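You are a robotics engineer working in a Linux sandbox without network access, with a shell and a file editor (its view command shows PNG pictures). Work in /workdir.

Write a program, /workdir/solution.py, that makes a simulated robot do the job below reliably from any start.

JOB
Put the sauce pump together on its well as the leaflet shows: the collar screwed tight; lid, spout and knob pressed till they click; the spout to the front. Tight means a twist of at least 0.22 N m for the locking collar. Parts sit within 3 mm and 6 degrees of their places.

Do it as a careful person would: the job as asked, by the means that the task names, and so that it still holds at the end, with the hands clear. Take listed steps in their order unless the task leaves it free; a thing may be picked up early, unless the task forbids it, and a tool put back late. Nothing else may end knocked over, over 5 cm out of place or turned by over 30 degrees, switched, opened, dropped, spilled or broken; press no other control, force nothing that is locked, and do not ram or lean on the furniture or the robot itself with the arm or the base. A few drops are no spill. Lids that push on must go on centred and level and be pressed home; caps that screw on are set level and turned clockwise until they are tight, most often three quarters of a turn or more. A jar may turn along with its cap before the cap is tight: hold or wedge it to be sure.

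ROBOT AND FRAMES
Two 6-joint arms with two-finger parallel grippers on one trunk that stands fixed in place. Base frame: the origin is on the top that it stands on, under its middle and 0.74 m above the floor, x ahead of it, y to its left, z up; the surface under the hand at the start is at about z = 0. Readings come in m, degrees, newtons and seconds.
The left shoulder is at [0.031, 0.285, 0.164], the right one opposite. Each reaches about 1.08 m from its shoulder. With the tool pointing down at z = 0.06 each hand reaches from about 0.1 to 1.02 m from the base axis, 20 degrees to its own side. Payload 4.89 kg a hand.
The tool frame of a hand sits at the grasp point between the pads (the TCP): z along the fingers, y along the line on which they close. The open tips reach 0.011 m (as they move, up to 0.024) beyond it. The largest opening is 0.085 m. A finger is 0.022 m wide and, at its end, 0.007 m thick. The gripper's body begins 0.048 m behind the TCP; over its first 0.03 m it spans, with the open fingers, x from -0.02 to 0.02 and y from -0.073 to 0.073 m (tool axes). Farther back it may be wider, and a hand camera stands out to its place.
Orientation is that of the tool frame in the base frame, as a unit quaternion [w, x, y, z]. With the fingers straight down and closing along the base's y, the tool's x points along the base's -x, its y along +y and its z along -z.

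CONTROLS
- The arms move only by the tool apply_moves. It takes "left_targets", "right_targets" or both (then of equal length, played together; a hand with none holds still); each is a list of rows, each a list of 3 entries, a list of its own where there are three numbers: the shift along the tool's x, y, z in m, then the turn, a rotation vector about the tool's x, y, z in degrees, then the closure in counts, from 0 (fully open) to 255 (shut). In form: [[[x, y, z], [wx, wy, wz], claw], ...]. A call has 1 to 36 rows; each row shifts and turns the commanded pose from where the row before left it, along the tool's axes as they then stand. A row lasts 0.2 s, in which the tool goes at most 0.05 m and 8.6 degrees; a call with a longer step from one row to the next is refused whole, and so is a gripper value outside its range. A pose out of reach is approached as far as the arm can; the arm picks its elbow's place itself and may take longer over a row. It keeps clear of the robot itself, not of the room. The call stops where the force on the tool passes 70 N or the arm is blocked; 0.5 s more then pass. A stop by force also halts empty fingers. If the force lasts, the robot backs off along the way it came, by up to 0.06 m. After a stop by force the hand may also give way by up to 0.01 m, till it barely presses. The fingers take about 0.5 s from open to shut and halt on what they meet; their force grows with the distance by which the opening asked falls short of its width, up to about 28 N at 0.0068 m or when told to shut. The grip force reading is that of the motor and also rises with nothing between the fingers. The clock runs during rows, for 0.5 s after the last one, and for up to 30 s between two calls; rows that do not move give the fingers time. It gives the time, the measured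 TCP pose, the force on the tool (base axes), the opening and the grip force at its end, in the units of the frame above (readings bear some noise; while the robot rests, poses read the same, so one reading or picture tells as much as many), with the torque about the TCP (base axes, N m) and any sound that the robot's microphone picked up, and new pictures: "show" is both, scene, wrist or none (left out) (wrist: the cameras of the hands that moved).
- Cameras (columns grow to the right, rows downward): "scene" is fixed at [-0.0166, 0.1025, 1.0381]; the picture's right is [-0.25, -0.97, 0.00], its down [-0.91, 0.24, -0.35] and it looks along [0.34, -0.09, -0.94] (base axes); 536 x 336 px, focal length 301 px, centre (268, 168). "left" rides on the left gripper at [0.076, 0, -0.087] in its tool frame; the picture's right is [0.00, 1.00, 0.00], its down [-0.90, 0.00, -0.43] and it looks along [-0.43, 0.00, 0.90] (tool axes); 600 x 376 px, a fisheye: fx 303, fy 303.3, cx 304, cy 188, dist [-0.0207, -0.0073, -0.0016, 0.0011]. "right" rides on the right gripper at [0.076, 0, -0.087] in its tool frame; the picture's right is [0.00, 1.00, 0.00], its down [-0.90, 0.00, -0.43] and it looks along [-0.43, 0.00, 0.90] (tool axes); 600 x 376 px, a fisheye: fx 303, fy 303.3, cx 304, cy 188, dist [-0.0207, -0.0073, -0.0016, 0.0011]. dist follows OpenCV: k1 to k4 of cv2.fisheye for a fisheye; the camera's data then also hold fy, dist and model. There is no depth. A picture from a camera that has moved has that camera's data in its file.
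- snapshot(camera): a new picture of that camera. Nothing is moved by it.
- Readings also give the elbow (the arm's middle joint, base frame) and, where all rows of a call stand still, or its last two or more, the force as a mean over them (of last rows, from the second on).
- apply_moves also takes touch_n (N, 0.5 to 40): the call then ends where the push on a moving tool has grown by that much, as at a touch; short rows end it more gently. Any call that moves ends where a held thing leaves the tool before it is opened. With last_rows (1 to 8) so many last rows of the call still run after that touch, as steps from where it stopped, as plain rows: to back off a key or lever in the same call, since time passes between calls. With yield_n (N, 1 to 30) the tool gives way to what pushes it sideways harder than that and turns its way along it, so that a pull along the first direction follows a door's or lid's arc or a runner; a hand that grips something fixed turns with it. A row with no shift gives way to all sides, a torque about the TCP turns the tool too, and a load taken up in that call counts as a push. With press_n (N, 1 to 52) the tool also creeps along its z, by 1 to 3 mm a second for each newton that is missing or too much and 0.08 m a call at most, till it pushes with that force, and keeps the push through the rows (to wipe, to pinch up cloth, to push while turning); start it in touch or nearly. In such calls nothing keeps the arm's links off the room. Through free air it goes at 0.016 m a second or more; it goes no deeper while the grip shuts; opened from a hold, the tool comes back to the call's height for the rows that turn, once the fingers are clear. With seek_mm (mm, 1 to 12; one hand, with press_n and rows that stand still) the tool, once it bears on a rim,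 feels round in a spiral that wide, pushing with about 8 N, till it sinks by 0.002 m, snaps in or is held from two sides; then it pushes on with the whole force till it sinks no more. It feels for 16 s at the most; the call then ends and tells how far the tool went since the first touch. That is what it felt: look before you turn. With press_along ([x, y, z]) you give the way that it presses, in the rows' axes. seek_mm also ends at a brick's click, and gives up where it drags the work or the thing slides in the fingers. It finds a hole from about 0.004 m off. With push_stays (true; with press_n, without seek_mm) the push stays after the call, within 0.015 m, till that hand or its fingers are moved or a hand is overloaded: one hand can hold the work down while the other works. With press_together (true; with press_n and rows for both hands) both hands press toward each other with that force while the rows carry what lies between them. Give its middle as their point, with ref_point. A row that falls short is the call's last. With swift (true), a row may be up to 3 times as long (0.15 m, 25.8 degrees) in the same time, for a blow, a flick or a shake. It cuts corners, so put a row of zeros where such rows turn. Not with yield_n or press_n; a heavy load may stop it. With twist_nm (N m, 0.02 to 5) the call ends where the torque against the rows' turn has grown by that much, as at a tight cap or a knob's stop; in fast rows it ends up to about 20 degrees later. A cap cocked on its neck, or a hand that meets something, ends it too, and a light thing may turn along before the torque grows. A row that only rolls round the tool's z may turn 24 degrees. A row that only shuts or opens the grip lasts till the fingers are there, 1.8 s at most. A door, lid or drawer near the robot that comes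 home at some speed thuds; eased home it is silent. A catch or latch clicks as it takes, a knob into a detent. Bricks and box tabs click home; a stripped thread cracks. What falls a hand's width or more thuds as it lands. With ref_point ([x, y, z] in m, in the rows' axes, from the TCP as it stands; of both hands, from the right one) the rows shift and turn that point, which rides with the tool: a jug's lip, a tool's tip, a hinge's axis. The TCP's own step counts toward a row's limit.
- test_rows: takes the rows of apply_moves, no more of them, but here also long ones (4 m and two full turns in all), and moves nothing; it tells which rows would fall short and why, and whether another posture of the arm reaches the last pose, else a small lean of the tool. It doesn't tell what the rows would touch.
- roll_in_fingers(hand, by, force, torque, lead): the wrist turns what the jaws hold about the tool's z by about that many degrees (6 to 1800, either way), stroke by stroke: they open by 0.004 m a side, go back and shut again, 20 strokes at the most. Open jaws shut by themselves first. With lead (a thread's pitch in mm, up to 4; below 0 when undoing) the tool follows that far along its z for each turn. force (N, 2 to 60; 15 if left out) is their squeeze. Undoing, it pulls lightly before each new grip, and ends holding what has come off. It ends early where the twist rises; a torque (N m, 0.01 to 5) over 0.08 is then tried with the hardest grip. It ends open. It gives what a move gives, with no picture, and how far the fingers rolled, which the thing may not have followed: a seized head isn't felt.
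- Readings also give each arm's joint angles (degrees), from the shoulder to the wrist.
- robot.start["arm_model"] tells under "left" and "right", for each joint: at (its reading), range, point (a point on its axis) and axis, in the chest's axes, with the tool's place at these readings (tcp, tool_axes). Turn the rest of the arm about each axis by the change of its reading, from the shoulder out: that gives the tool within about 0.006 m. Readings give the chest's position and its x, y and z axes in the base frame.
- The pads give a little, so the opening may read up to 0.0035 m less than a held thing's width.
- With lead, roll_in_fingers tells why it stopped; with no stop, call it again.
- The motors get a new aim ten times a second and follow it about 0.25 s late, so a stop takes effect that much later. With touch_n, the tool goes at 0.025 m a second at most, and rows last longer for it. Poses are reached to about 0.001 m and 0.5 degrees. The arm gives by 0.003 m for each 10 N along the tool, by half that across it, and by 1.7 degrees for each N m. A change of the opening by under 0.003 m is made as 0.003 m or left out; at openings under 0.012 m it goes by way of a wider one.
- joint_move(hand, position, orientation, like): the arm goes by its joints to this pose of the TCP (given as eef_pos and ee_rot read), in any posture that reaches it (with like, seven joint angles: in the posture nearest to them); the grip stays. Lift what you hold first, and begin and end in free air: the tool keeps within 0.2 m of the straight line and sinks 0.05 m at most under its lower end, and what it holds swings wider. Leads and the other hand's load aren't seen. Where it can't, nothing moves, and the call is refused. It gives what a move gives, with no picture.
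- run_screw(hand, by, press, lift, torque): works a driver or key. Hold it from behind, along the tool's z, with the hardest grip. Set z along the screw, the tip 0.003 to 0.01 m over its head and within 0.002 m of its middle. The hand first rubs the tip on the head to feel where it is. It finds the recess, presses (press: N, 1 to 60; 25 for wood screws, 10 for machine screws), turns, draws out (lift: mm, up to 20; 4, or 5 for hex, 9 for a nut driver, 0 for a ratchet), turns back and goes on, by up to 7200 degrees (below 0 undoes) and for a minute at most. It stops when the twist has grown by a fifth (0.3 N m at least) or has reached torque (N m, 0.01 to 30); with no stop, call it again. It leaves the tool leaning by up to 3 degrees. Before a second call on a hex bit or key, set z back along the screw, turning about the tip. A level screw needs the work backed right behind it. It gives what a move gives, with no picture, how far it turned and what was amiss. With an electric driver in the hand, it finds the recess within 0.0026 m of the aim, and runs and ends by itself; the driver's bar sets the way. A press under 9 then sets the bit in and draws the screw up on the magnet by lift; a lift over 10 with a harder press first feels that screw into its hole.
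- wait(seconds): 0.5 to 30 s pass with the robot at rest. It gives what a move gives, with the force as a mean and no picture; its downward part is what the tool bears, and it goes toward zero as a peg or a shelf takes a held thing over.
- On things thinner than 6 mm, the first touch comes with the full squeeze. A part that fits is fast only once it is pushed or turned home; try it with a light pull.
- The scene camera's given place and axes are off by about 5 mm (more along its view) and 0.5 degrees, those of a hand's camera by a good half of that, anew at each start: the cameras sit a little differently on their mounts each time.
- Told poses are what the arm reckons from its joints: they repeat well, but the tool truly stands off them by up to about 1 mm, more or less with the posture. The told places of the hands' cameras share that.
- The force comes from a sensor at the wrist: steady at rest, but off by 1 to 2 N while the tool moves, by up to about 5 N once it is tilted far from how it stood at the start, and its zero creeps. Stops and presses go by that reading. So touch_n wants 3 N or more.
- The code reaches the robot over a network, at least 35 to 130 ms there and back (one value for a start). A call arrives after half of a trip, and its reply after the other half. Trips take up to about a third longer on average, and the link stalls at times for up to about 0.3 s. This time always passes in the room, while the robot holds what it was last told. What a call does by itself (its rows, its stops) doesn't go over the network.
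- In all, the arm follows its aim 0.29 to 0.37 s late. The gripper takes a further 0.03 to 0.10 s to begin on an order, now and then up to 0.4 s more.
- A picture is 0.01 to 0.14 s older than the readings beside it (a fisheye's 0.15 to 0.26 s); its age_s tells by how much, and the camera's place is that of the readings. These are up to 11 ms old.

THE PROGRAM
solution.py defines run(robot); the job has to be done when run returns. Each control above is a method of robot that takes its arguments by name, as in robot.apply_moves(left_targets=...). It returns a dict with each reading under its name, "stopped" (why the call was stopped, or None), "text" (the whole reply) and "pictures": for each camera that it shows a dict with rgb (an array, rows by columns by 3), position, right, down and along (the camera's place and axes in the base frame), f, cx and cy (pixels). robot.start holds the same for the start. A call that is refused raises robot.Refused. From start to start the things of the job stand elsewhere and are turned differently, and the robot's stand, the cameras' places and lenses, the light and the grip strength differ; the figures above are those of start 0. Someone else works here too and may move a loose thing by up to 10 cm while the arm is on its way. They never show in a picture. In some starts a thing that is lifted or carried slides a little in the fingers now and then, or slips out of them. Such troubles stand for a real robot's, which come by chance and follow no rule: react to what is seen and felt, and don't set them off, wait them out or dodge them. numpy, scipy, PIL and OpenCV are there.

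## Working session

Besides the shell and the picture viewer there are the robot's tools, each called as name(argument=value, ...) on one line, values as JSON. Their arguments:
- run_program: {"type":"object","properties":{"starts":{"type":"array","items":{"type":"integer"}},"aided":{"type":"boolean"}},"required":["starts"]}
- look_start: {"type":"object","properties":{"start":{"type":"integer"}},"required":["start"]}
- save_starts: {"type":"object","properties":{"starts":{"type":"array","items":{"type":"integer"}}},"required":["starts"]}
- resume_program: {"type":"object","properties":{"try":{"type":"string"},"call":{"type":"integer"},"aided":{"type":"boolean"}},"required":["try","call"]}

Start 0 reads:
time: 0.0
left_eef_pos: [0.5305, 0.1822, 0.3647]
left_ee_rot: [0.0, 0.0, 1.0, 0.0]
left_force: [0.0, 0.0, 0.0]
left_torque: [0.0, 0.0, 0.0]
left_opening: 0.0853
left_grip_force: 0.0
left_joint angles: [12.1, 2.4, 0.0, 84.9, 87.3, 90.0, 12.1]
left_elbow: [0.0761, 0.409, 0.5891]
right_eef_pos: [0.6537, -0.2821, 0.2721]
right_ee_rot: [0.001, 0.0, 1.0, 0.0]
right_force: [0.0, 0.0, 0.0]
right_torque: [0.0, 0.0, 0.0]
right_opening: 0.0853
right_grip_force: 0.1
right_joint angles: [0.4, 14.6, 0.0, 84.4, 99.1, 90.0, 0.4]
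right_elbow: [0.1671, -0.412, 0.5751]
chest position: [0.0, -0.0, 0.1638]
chest axes: [[1.0, 0.0, 0.0], [0.0, 1.0, 0.0], [0.0, 0.0, 1.0]]
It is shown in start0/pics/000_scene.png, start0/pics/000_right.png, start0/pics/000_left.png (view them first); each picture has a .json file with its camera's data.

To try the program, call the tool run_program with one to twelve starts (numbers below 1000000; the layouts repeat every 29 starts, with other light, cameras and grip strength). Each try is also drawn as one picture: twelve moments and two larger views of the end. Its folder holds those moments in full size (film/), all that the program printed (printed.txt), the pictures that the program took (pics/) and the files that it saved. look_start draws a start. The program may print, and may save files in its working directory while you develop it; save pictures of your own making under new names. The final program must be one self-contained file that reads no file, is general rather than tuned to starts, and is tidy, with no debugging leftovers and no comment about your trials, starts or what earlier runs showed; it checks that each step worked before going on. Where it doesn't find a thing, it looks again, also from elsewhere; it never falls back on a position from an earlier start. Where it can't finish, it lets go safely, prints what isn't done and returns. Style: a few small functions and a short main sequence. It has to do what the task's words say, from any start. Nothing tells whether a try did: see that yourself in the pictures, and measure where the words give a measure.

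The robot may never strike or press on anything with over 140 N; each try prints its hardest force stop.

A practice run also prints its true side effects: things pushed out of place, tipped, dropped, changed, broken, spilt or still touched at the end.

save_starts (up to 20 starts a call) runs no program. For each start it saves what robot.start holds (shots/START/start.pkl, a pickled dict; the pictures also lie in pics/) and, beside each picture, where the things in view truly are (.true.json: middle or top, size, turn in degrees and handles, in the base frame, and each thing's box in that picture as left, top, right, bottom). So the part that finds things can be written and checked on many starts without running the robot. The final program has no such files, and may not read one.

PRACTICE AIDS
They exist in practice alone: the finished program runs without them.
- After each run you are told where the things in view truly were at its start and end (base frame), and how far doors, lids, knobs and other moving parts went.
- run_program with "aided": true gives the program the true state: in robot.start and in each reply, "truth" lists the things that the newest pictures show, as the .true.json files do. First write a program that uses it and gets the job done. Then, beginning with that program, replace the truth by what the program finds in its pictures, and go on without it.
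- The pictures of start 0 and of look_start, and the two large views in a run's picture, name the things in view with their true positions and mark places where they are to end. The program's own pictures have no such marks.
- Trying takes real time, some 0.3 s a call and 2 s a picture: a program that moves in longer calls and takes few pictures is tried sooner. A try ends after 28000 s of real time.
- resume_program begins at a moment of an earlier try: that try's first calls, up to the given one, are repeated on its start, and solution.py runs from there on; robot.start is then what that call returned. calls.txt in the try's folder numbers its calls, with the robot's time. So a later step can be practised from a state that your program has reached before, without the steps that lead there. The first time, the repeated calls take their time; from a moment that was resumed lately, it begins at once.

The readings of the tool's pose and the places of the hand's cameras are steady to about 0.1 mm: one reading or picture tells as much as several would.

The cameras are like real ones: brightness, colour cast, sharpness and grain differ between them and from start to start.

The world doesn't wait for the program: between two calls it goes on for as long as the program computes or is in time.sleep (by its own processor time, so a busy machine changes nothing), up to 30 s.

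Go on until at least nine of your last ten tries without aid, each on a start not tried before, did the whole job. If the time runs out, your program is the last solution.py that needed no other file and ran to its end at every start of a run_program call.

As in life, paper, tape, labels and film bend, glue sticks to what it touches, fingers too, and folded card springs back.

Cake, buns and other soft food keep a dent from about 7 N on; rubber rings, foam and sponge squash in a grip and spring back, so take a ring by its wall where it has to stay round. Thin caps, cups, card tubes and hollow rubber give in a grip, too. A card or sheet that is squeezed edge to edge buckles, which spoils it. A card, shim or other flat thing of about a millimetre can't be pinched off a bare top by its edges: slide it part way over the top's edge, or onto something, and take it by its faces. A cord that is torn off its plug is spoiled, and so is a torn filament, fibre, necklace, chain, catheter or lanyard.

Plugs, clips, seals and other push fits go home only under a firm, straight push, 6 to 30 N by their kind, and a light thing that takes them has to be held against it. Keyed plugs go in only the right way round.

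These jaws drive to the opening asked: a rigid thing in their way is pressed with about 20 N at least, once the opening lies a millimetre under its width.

```bash
cd /workdir; ls -laR . | head -50; cat start0/pics/*.json; nproc; free -g; python3 -V
```

```text
.:
total 16
drwxr-xr-x  4 agent agent 4096 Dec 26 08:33 .
drwxr-xr-x 22 root  root  4096 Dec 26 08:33 ..
drwxr-xr-x  2 agent agent 4096 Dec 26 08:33 pics
drwxr-xr-x  3 agent agent 4096 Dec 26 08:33 start0

./pics:
total 8
drwxr-xr-x 2 agent agent 4096 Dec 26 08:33 .
drwxr-xr-x 4 agent agent 4096 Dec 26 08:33 ..

./start0:
total 12
drwxr-xr-x 3 agent agent 4096 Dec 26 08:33 .
drwxr-xr-x 4 agent agent 4096 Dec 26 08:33 ..
drwxr-xr-x 2 agent agent 4096 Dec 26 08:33 pics

./start0/pics:
total 884
drwxr-xr-x 2 agent agent   4096 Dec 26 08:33 .
drwxr-xr-x 3 agent agent   4096 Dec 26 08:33 ..
-rw-r--r-- 1 agent agent    275 Jan  1  1970 000_left.json
-rw-r--r-- 1 agent agent 319790 Jan  1  1970 000_left.png
-rw-r--r-- 1 agent agent    271 Jan  1  1970 000_right.json
-rw-r--r-- 1 agent agent 281476 Jan  1  1970 000_right.png
-rw-r--r-- 1 agent agent    197 Jan  1  1970 000_scene.json
-rw-r--r-- 1 agent agent 278255 Jan  1  1970 000_scene.png
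{"position": [0.4539, 0.1822, 0.4512], "right": [0.0006, 1.0, -0.0004], "down": [0.9022, -0.0004, 0.4315], "along": [0.4315, -0.0007, -0.9022], "f": 303.0, "cx": 304.0, "cy": 188.0, "fy": 303.3, "dist": [-0.0207, -0.0073, -0.0016, 0.0011], "model": "fisheye", "age_s": 0.238}{"position": [0.5769, -0.2823, 0.3582], "right": [0.0011, 1.0, 0.0005], "down": [0.9017, -0.0012, 0.4323], "along": [0.4323, -0.0, -0.9017], "f": 303.0, "cx": 304.0, "cy": 188.0, "fy": 303.3, "dist": [-0.0207, -0.0073, -0.0016, 0.0011], "model": "fisheye", "age_s": 0.22}{"position": [-0.0166, 0.1025, 1.0381], "right": [-0.2536, -0.9673, 0.0], "down": [-0.9061, 0.2376, -0.35], "along": [0.3386, -0.0888, -0.9367], "f": 301.3, "cx": 268.0, "cy": 168.0, "age_s": 0.08}2
               total        used        free      shared  buff/cache   available
Mem:               3           0           3           0           0           3
Swap:              0           0           0
Python 3.13.15
```

View /workdir/start0/pics/000_scene.png

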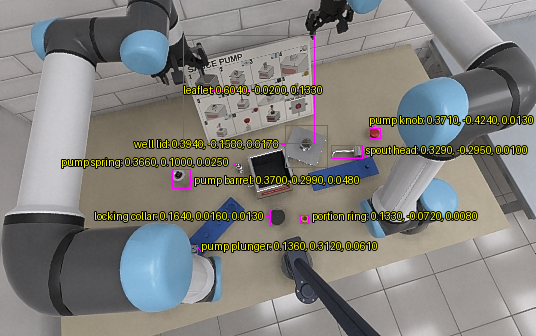

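View /workdir/start0/pics/000_right.png

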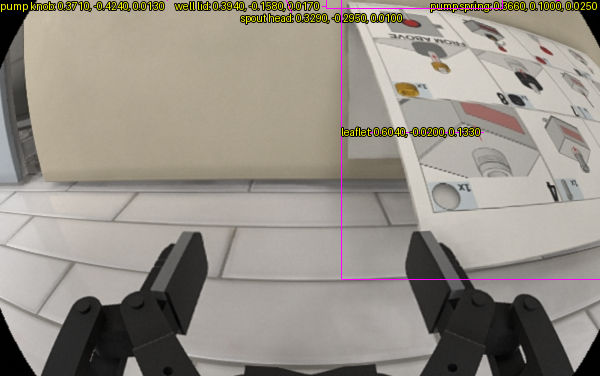

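View /workdir/start0/pics/000_left.png

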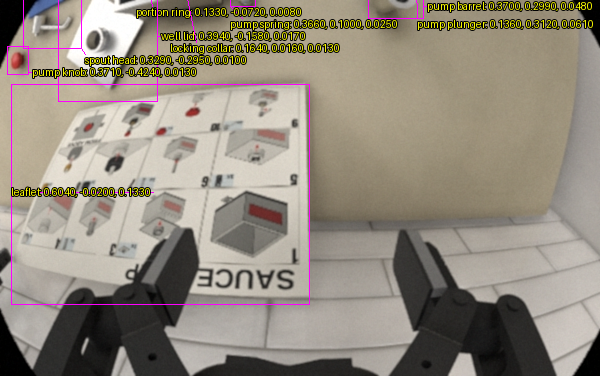

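save_starts(starts=[0,1,2,3,4,5,6,7,8,9,10,11,12,13,14,15,16,17,18,19])

```text
shots/0: start.pkl, pics/000_scene.true.json, pics/000_right.true.json, pics/000_left.true.json
shots/1: start.pkl, pics/000_scene.true.json, pics/000_right.true.json, pics/000_left.true.json
shots/2: start.pkl, pics/000_scene.true.json, pics/000_right.true.json, pics/000_left.true.json
shots/3: start.pkl, pics/000_scene.true.json, pics/000_right.true.json, pics/000_left.true.json
shots/4: start.pkl, pics/000_scene.true.json, pics/000_right.true.json, pics/000_left.true.json
shots/5: start.pkl, pics/000_scene.true.json, pics/000_right.true.json, pics/000_left.true.json
shots/6: start.pkl, pics/000_scene.true.json, pics/000_right.true.json, pics/000_left.true.json
shots/7: start.pkl, pics/000_scene.true.json, pics/000_right.true.json, pics/000_left.true.json
shots/8: start.pkl, pics/000_scene.true.json, pics/000_right.true.json, pics/000_left.true.json
shots/9: start.pkl, pics/000_scene.true.json, pics/000_right.true.json, pics/000_left.true.json
shots/10: start.pkl, pics/000_scene.true.json, pics/000_right.true.json, pics/000_left.true.json
shots/11: start.pkl, pics/000_scene.true.json, pics/000_right.true.json, pics/000_left.true.json
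shots/12: start.pkl, pics/000_scene.true.json, pics/000_right.true.json, pics/000_left.true.json
shots/13: start.pkl, pics/000_scene.true.json, pics/000_right.true.json, pics/000_left.true.json
shots/14: start.pkl, pics/000_scene.true.json, pics/000_right.true.json, pics/000_left.true.json
shots/15: start.pkl, pics/000_scene.true.json, pics/000_right.true.json, pics/000_left.true.json
shots/16: start.pkl, pics/000_scene.true.json, pics/000_right.true.json, pics/000_left.true.json
shots/17: start.pkl, pics/000_scene.true.json, pics/000_right.true.json, pics/000_left.true.json
shots/18: start.pkl, pics/000_scene.true.json, pics/000_right.true.json, pics/000_left.true.json
shots/19: start.pkl, pics/000_scene.true.json, pics/000_right.true.json, pics/000_left.true.json
```

look_start(start=1)

```text
time: 0.0
left_eef_pos: [0.5378, 0.5673, 0.2917]
left_ee_rot: [0.0, 0.0, 1.0, 0.0]
left_force: [0.0, 0.0, 0.0]
left_torque: [0.0, 0.0, 0.0]
left_opening: 0.085
left_grip_force: 0.0
left_joint angles: [-32.7, -0.9, 0.0, 99.0, 98.1, 90.0, -32.7]
left_elbow: [0.058, 0.41, 0.589]
right_eef_pos: [0.3867, 0.037, 0.3721]
right_ee_rot: [0.0, 0.0, 1.0, 0.0]
right_force: [0.0, 0.0, 0.0]
right_torque: [0.0, 0.0, 0.0]
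right_opening: 0.085
right_grip_force: 0.0
right_joint angles: [40.6, 7.4, 0.0, 78.4, 85.8, 90.0, 40.7]
right_elbow: [0.097, -0.3788, 0.586]
chest position: [0.0002, 0.0001, 0.1638]
chest axes: [[1.0, -0.0002, 0.0], [0.0002, 1.0, 0.0], [0.0, 0.0, 1.0]]
head pan, tilt: [11.5, 65.9]
pictures: runs/002_start1/pics/000_scene.png, runs/002_start1/pics/000_right.png, runs/002_start1/pics/000_left.png
```

```bash
cd /workdir; cat shots/0/pics/000_scene.true.json; echo; python3 -c "
import pickle
d=pickle.load(open('shots/0/start.pkl','rb'))
for k,v in d.items():
    if k=='pictures':
        for c,p in v.items(): print(c,{a:(b if a!='rgb' else b.shape) for a,b in p.items()})
    else: print(k,repr(v))
"; pip list 2>/dev/null; which gcc g++ cc
```

```text
{"time_s": 0.0, "things": [{"name": "pump barrel", "centre": [0.37, 0.299, 0.048], "size": [0.041, 0.041, 0.095], "yaw": 31.0, "tilt": 0, "foot_top_z": [0.0, 0.095], "box": [172, 169, 190, 188]}, {"name": "pump spring", "centre": [0.366, 0.1, 0.025], "size": [0.022, 0.022, 0.05], "yaw": -179.0, "tilt": 0, "foot_top_z": [0.0, 0.05], "box": [235, 163, 243, 173]}, {"name": "pump plunger", "centre": [0.136, 0.312, 0.061], "size": [0.024, 0.024, 0.105], "yaw": -58.0, "tilt": 0, "foot_top_z": [0.008, 0.113], "box": [191, 245, 197, 253]}, {"name": "portion ring", "centre": [0.133, -0.072, 0.008], "size": [0.025, 0.025, 0.015], "yaw": -16.0, "tilt": 0, "foot_top_z": [0.0, 0.015], "box": [300, 215, 308, 223]}, {"name": "well lid", "centre": [0.394, -0.158, 0.017], "size": [0.13, 0.13, 0.033], "yaw": 53.0, "tilt": 0, "foot_top_z": [0.0, 0.033], "box": [285, 125, 327, 167]}, {"name": "locking collar", "centre": [0.164, 0.016, 0.013], "size": [0.051, 0.051, 0.025], "yaw": -168.0, "tilt": 0, "foot_top_z": [0.0, 0.025], "box": [270, 209, 285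, 225]}, {"name": "spout head", "centre": [0.329, -0.295, 0.01], "size": [0.028, 0.113, 0.043], "yaw": 76.0, "tilt": 90, "foot_top_z": [-0.01, 0.029], "box": [331, 145, 362, 158]}, {"name": "pump knob", "centre": [0.371, -0.424, 0.013], "size": [0.038, 0.038, 0.026], "yaw": 164.0, "tilt": 0, "foot_top_z": [0.0, 0.026], "box": [369, 128, 380, 138]}, {"name": "leaflet", "centre": [0.604, -0.02, 0.133], "size": [0.42, 0.193, 0.265], "yaw": -88.0, "tilt": 0, "foot_top_z": [0.0, 0.265], "box": [183, 35, 314, 143]}]}
stopped None
text 'time: 0.0\nleft_eef_pos: [0.5305, 0.1822, 0.3647]\nleft_ee_rot: [0.0, 0.0, 1.0, 0.0]\nleft_force: [0.0, 0.0, 0.0]\nleft_torque: [0.0, 0.0, 0.0]\nleft_opening: 0.0853\nleft_grip_force: 0.0\nleft_joint angles: [12.1, 2.4, 0.0, 84.9, 87.3, 90.0, 12.1]\nleft_elbow: [0.0761, 0.409, 0.5891]\nright_eef_pos: [0.6537, -0.2821, 0.2721]\nright_ee_rot: [0.001, 0.0, 1.0, 0.0]\nright_force: [0.0, 0.0, 0.0]\nright_torque: [0.0, 0.0, 0.0]\nright_opening: 0.0853\nright_grip_force: 0.1\nright_joint angles: [0.4, 14.6, 0.0, 84.4, 99.1, 90.0, 0.4]\nright_elbow: [0.1671, -0.412, 0.5751]\nchest position: [0.0, -0.0, 0.1638]\nchest axes: [[1.0, 0.0, 0.0], [0.0, 1.0, 0.0], [0.0, 0.0, 1.0]]'
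time 0.0
left_eef_pos [0.5305, 0.1822, 0.3647]
left_ee_rot [0.0, 0.0, 1.0, 0.0]
left_force [0.0, 0.0, 0.0]
left_torque [0.0, 0.0, 0.0]
left_opening 0.0853
left_grip_force 0.0
left_joint angles [12.1, 2.4, 0.0, 84.9, 87.3, 90.0, 12.1]
left_elbow [0.0761, 0.409, 0.5891]
right_eef_pos [0.6537, -0.2821, 0.2721]
right_ee_rot [0.001, 0.0, 1.0, 0.0]
right_force [0.0, 0.0, 0.0]
right_torque [0.0, 0.0, 0.0]
right_opening 0.0853
right_grip_force 0.1
right_joint angles [0.4, 14.6, 0.0, 84.4, 99.1, 90.0, 0.4]
right_elbow [0.1671, -0.412, 0.5751]
chest position [0.0, -0.0, 0.1638]
chest axes [[1.0, 0.0, 0.0], [0.0, 1.0, 0.0], [0.0, 0.0, 1.0]]
scene {'position': array([-0.0166,  0.1025,  1.0381]), 'right': array([-0.2536, -0.9673,  0.    ]), 'down': array([-0.9061,  0.2376, -0.35  ]), 'along': array([ 0.3386, -0.0888, -0.9367]), 'f': 301.3, 'cx': 268.0, 'cy': 168.0, 'age_s': 0.08, 'rgb': (336, 536, 3)}
right {'position': array([ 0.5769, -0.2823,  0.3582]), 'right': array([1.1e-03, 1.0e+00, 5.0e-04]), 'down': array([ 0.9017, -0.0012,  0.4323]), 'along': array([ 0.4323, -0.    , -0.9017]), 'f': 303.0, 'cx': 304.0, 'cy': 188.0, 'fy': 303.3, 'dist': array([-0.0207, -0.0073, -0.0016,  0.0011]), 'model': 'fisheye', 'age_s': 0.22, 'rgb': (376, 600, 3)}
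left {'position': array([0.4539, 0.1822, 0.4512]), 'right': array([ 6.e-04,  1.e+00, -4.e-04]), 'down': array([ 9.022e-01, -4.000e-04,  4.315e-01]), 'along': array([ 4.315e-01, -7.000e-04, -9.022e-01]), 'f': 303.0, 'cx': 304.0, 'cy': 188.0, 'fy': 303.3, 'dist': array([-0.0207, -0.0073, -0.0016,  0.0011]), 'model': 'fisheye', 'age_s': 0.238, 'rgb': (376, 600, 3)}
arm_model {'left': {'at': [12.07, 2.43, 0.0, 84.88, 87.34, 89.96, 12.1], 'range': [[-170.0, 170.0], [-95.0, 112.0], [0.0, 0.0], [2.0, 164.0], [-66.0, 273.0], [-170.0, 170.0], [-175.0, 175.0]], 'point': [[0.06, 0.42, 0.0], [0.0311, 0.2851, 0.0], [0.0311, 0.2851, 0.0], [0.0762, 0.4094, 0.4247], [0.4591, 0.3275, 0.443], [0.4325, 0.2033, 0.443], [0.5304, 0.1823, 0.3431]], 'axis': [[0.0, 0.0, -1.0], [0.2091, 0.9779, 0.0], [0.0, 0.0, 0.0], [0.2091, 0.9779, 0.0], [-0.2091, -0.9779, 0.0], [0.9779, -0.2091, 0.0005], [-0.0003, 0.0008, 1.0]], 'slides': [False, False, False, False, False, False, False], 'tcp': [0.5304, 0.1822, 0.201], 'tool_axes': [[-1.0, -0.0005, -0.0003], [-0.0005, 1.0, -0.0008], [0.0003, -0.0008, -1.0]]}, 'right': {'at': [0.37, 14.59, 0.0, 84.39, 99.06, 89.99, 0.38], 'range': [[-170.0, 170.0], [-95.0, 112.0], [0.0, 0.0], [2.0, 164.0], [-66.0, 273.0], [-170.0, 170.0], [-175.0, 175.0]], 'point': [[0.06, -0.42, 0.0], [0.0591, -0.282, 0.0], [0.0591, -0.282, 0.0], [0.167, -0.4123, 0.4113], [0.5542, -0.4098, 0.3502], [0.5534, -0.2828, 0.3502], [0.6535, -0.2821, 0.2503]], 'axis': [[0.0, 0.0, 1.0], [-0.0065, 1.0, 0.0], [0.0, 0.0, 0.0], [-0.0065, 1.0, 0.0], [0.0065, -1.0, 0.0], [-1.0, -0.0065, -0.0013], [0.0013, 0.0001, -1.0]], 'slides': [False, False, False, False, False, False, False], 'tcp': [0.6537, -0.2821, 0.1082], 'tool_axes': [[-1.0, 0.0002, -0.0013], [0.0002, 1.0, 0.0001], [0.0013, 0.0001, -1.0]]}}which: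 no gcc in (/usr/local/sbin:/usr/local/bin:/usr/sbin:/usr/bin:/sbin:/bin)
which: no g++ in (/usr/local/sbin:/usr/local/bin:/usr/sbin:/usr/bin:/sbin:/bin)
which: no cc in (/usr/local/sbin:/usr/local/bin:/usr/sbin:/usr/bin:/sbin:/bin)
```

```bash
cd /workdir; mkdir -p tmp; python3 -c "
import cv2,numpy as np
for g in range(2):
    ims=[cv2.imread(f'shots/{i}/pics/000_scene.png') for i in range(g*9,g*9+9)]
    print([i.shape for i in ims])
    cv2.imwrite(f'tmp/m{g}.png',np.vstack([np.hstack(ims[r*3:r*3+3]) for r in range(3)]))
im=cv2.imread('shots/0/pics/000_scene.png')
cv2.imwrite('tmp/a.png',cv2.resize(im[20:270,140:420],None,fx=5,fy=5,interpolation=cv2.INTER_CUBIC))
"
```

```text
[(336, 536, 3), (336, 536, 3), (336, 536, 3), (336, 536, 3), (336, 536, 3), (336, 536, 3), (336, 536, 3), (336, 536, 3), (336, 536, 3)]
[(336, 536, 3), (336, 536, 3), (336, 536, 3), (336, 536, 3), (336, 536, 3), (336, 536, 3), (336, 536, 3), (336, 536, 3), (336, 536, 3)]
```

View /workdir/tmp/m0.png

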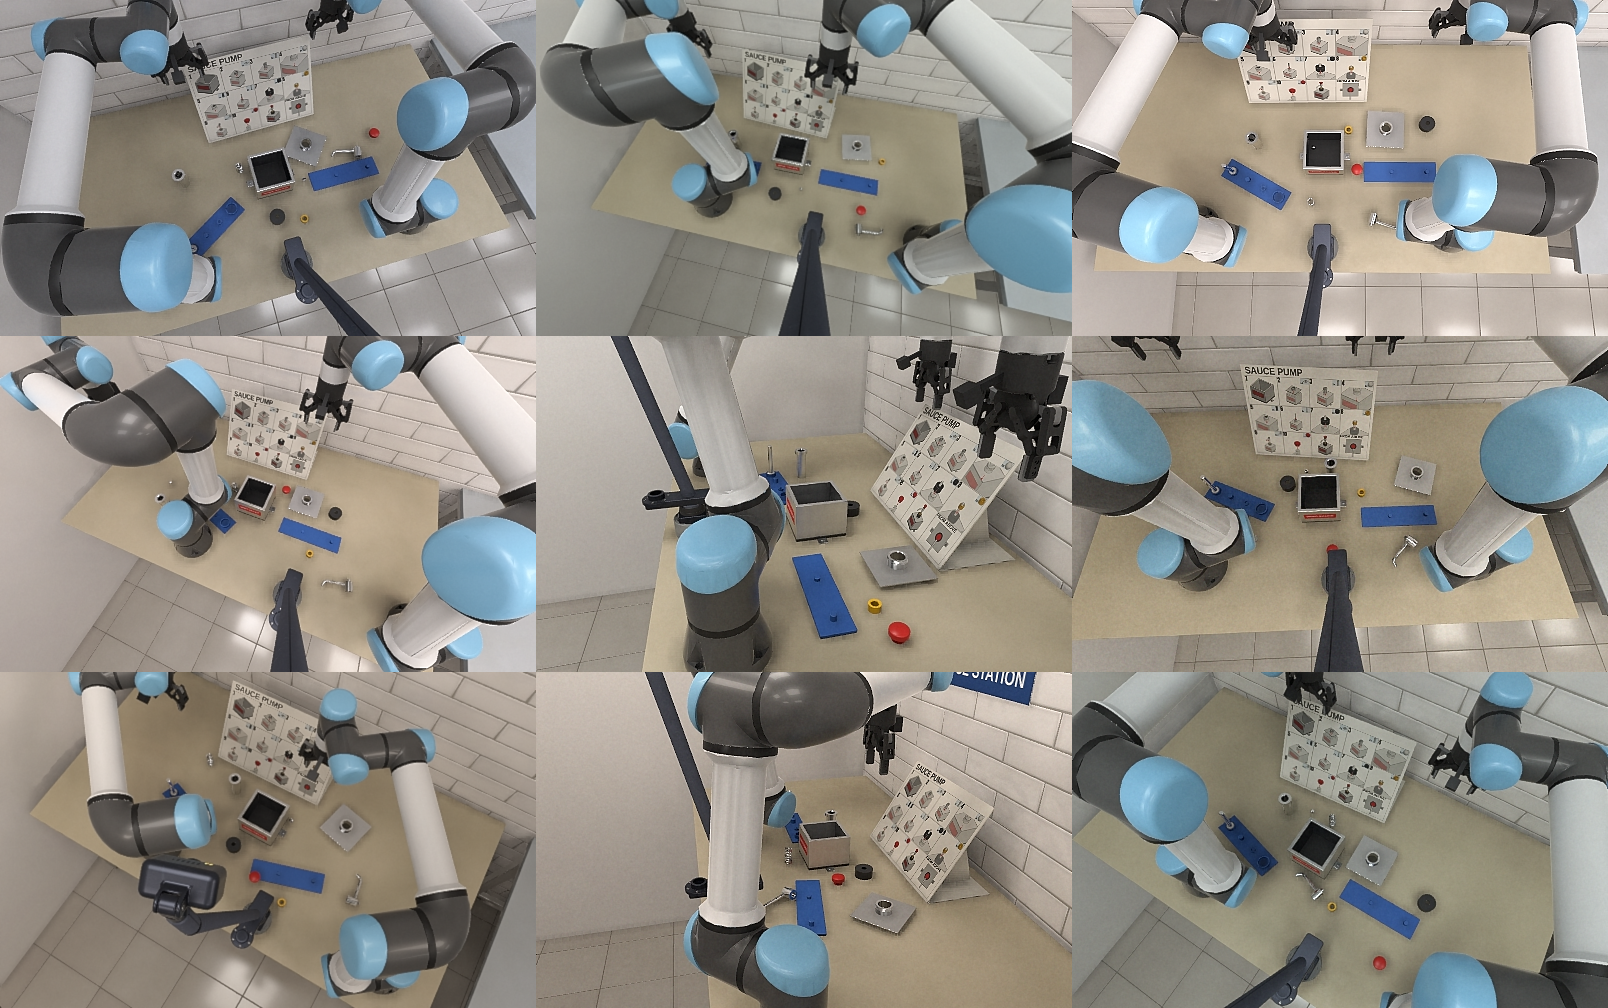

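View /workdir/tmp/a.png

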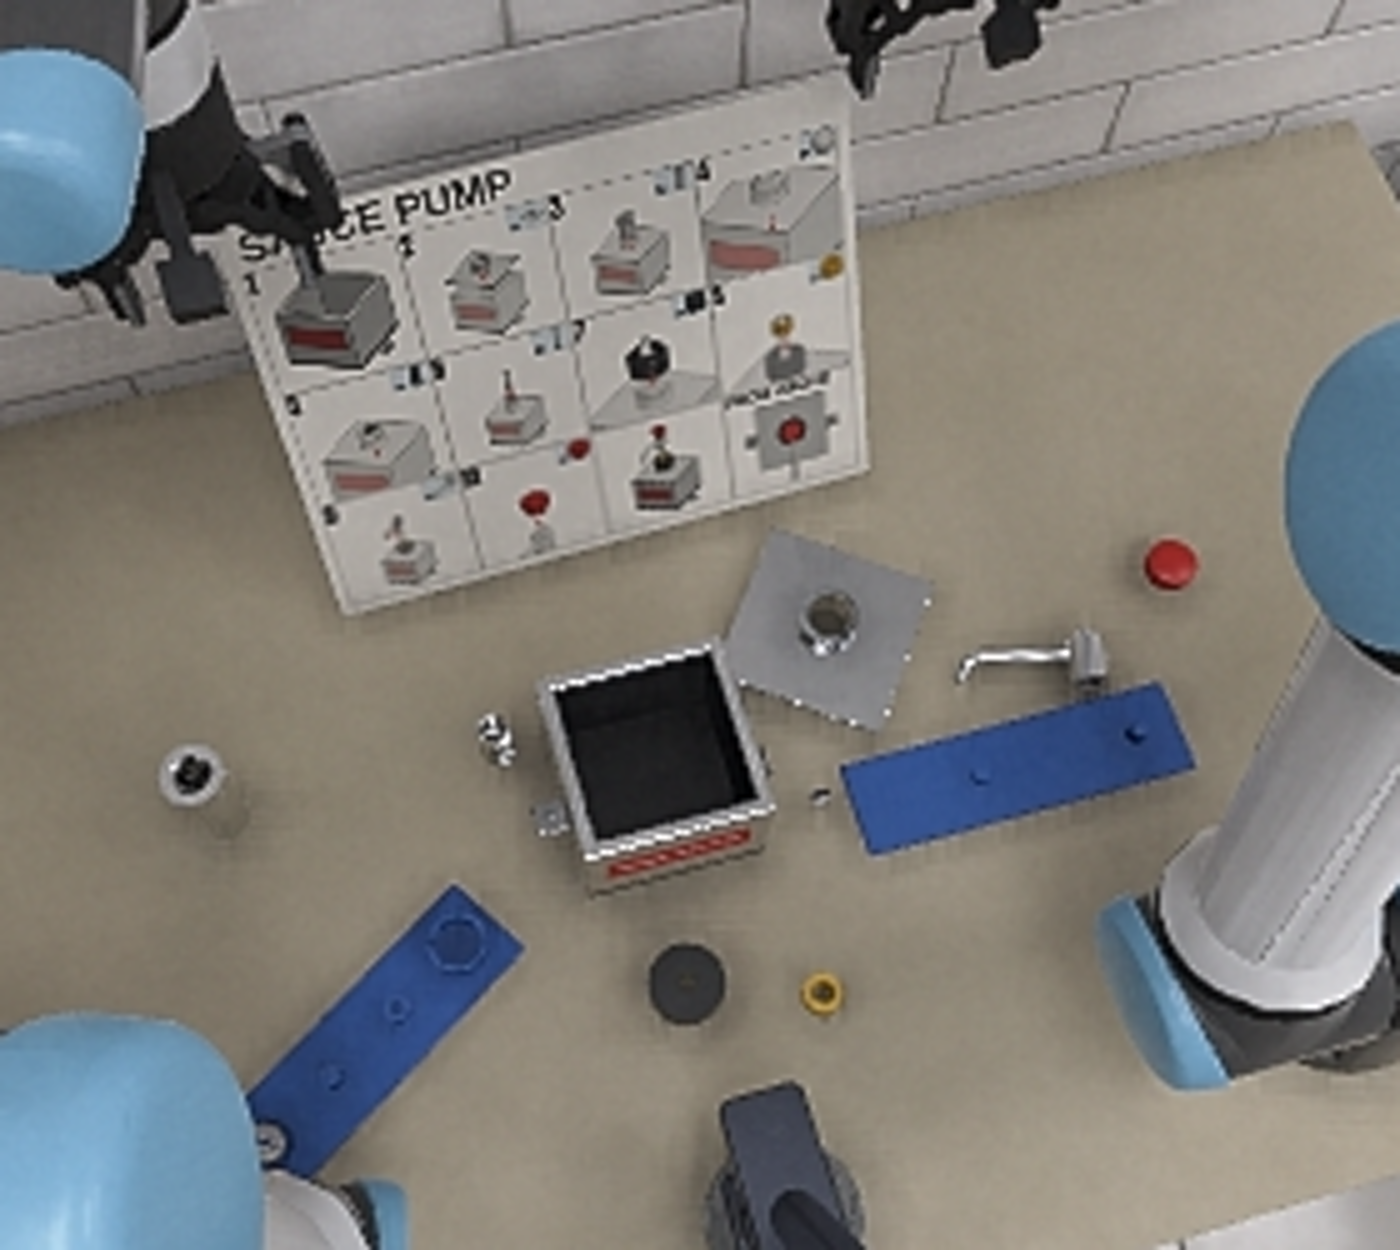

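save_starts(starts=[20,21,22,23,24,25,26,27,28,29,30,31,32,33,34,35,36,37,38,39])

```text
shots/20: start.pkl, pics/000_scene.true.json, pics/000_right.true.json, pics/000_left.true.json
shots/21: start.pkl, pics/000_scene.true.json, pics/000_right.true.json, pics/000_left.true.json
shots/22: start.pkl, pics/000_scene.true.json, pics/000_right.true.json, pics/000_left.true.json
shots/23: start.pkl, pics/000_scene.true.json, pics/000_right.true.json, pics/000_left.true.json
shots/24: start.pkl, pics/000_scene.true.json, pics/000_right.true.json, pics/000_left.true.json
shots/25: start.pkl, pics/000_scene.true.json, pics/000_right.true.json, pics/000_left.true.json
shots/26: start.pkl, pics/000_scene.true.json, pics/000_right.true.json, pics/000_left.true.json
shots/27: start.pkl, pics/000_scene.true.json, pics/000_right.true.json, pics/000_left.true.json
shots/28: start.pkl, pics/000_scene.true.json, pics/000_right.true.json, pics/000_left.true.json
shots/29: start.pkl, pics/000_scene.true.json, pics/000_right.true.json, pics/000_left.true.json
shots/30: start.pkl, pics/000_scene.true.json, pics/000_right.true.json, pics/000_left.true.json
shots/31: start.pkl, pics/000_scene.true.json, pics/000_right.true.json, pics/000_left.true.json
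shots/32: start.pkl, pics/000_scene.true.json, pics/000_right.true.json, pics/000_left.true.json
shots/33: start.pkl, pics/000_scene.true.json, pics/000_right.true.json, pics/000_left.true.json
shots/34: start.pkl, pics/000_scene.true.json, pics/000_right.true.json, pics/000_left.true.json
shots/35: start.pkl, pics/000_scene.true.json, pics/000_right.true.json, pics/000_left.true.json
shots/36: start.pkl, pics/000_scene.true.json, pics/000_right.true.json, pics/000_left.true.json
shots/37: start.pkl, pics/000_scene.true.json, pics/000_right.true.json, pics/000_left.true.json
shots/38: start.pkl, pics/000_scene.true.json, pics/000_right.true.json, pics/000_left.true.json
shots/39: start.pkl, pics/000_scene.true.json, pics/000_right.true.json, pics/000_left.true.json
```

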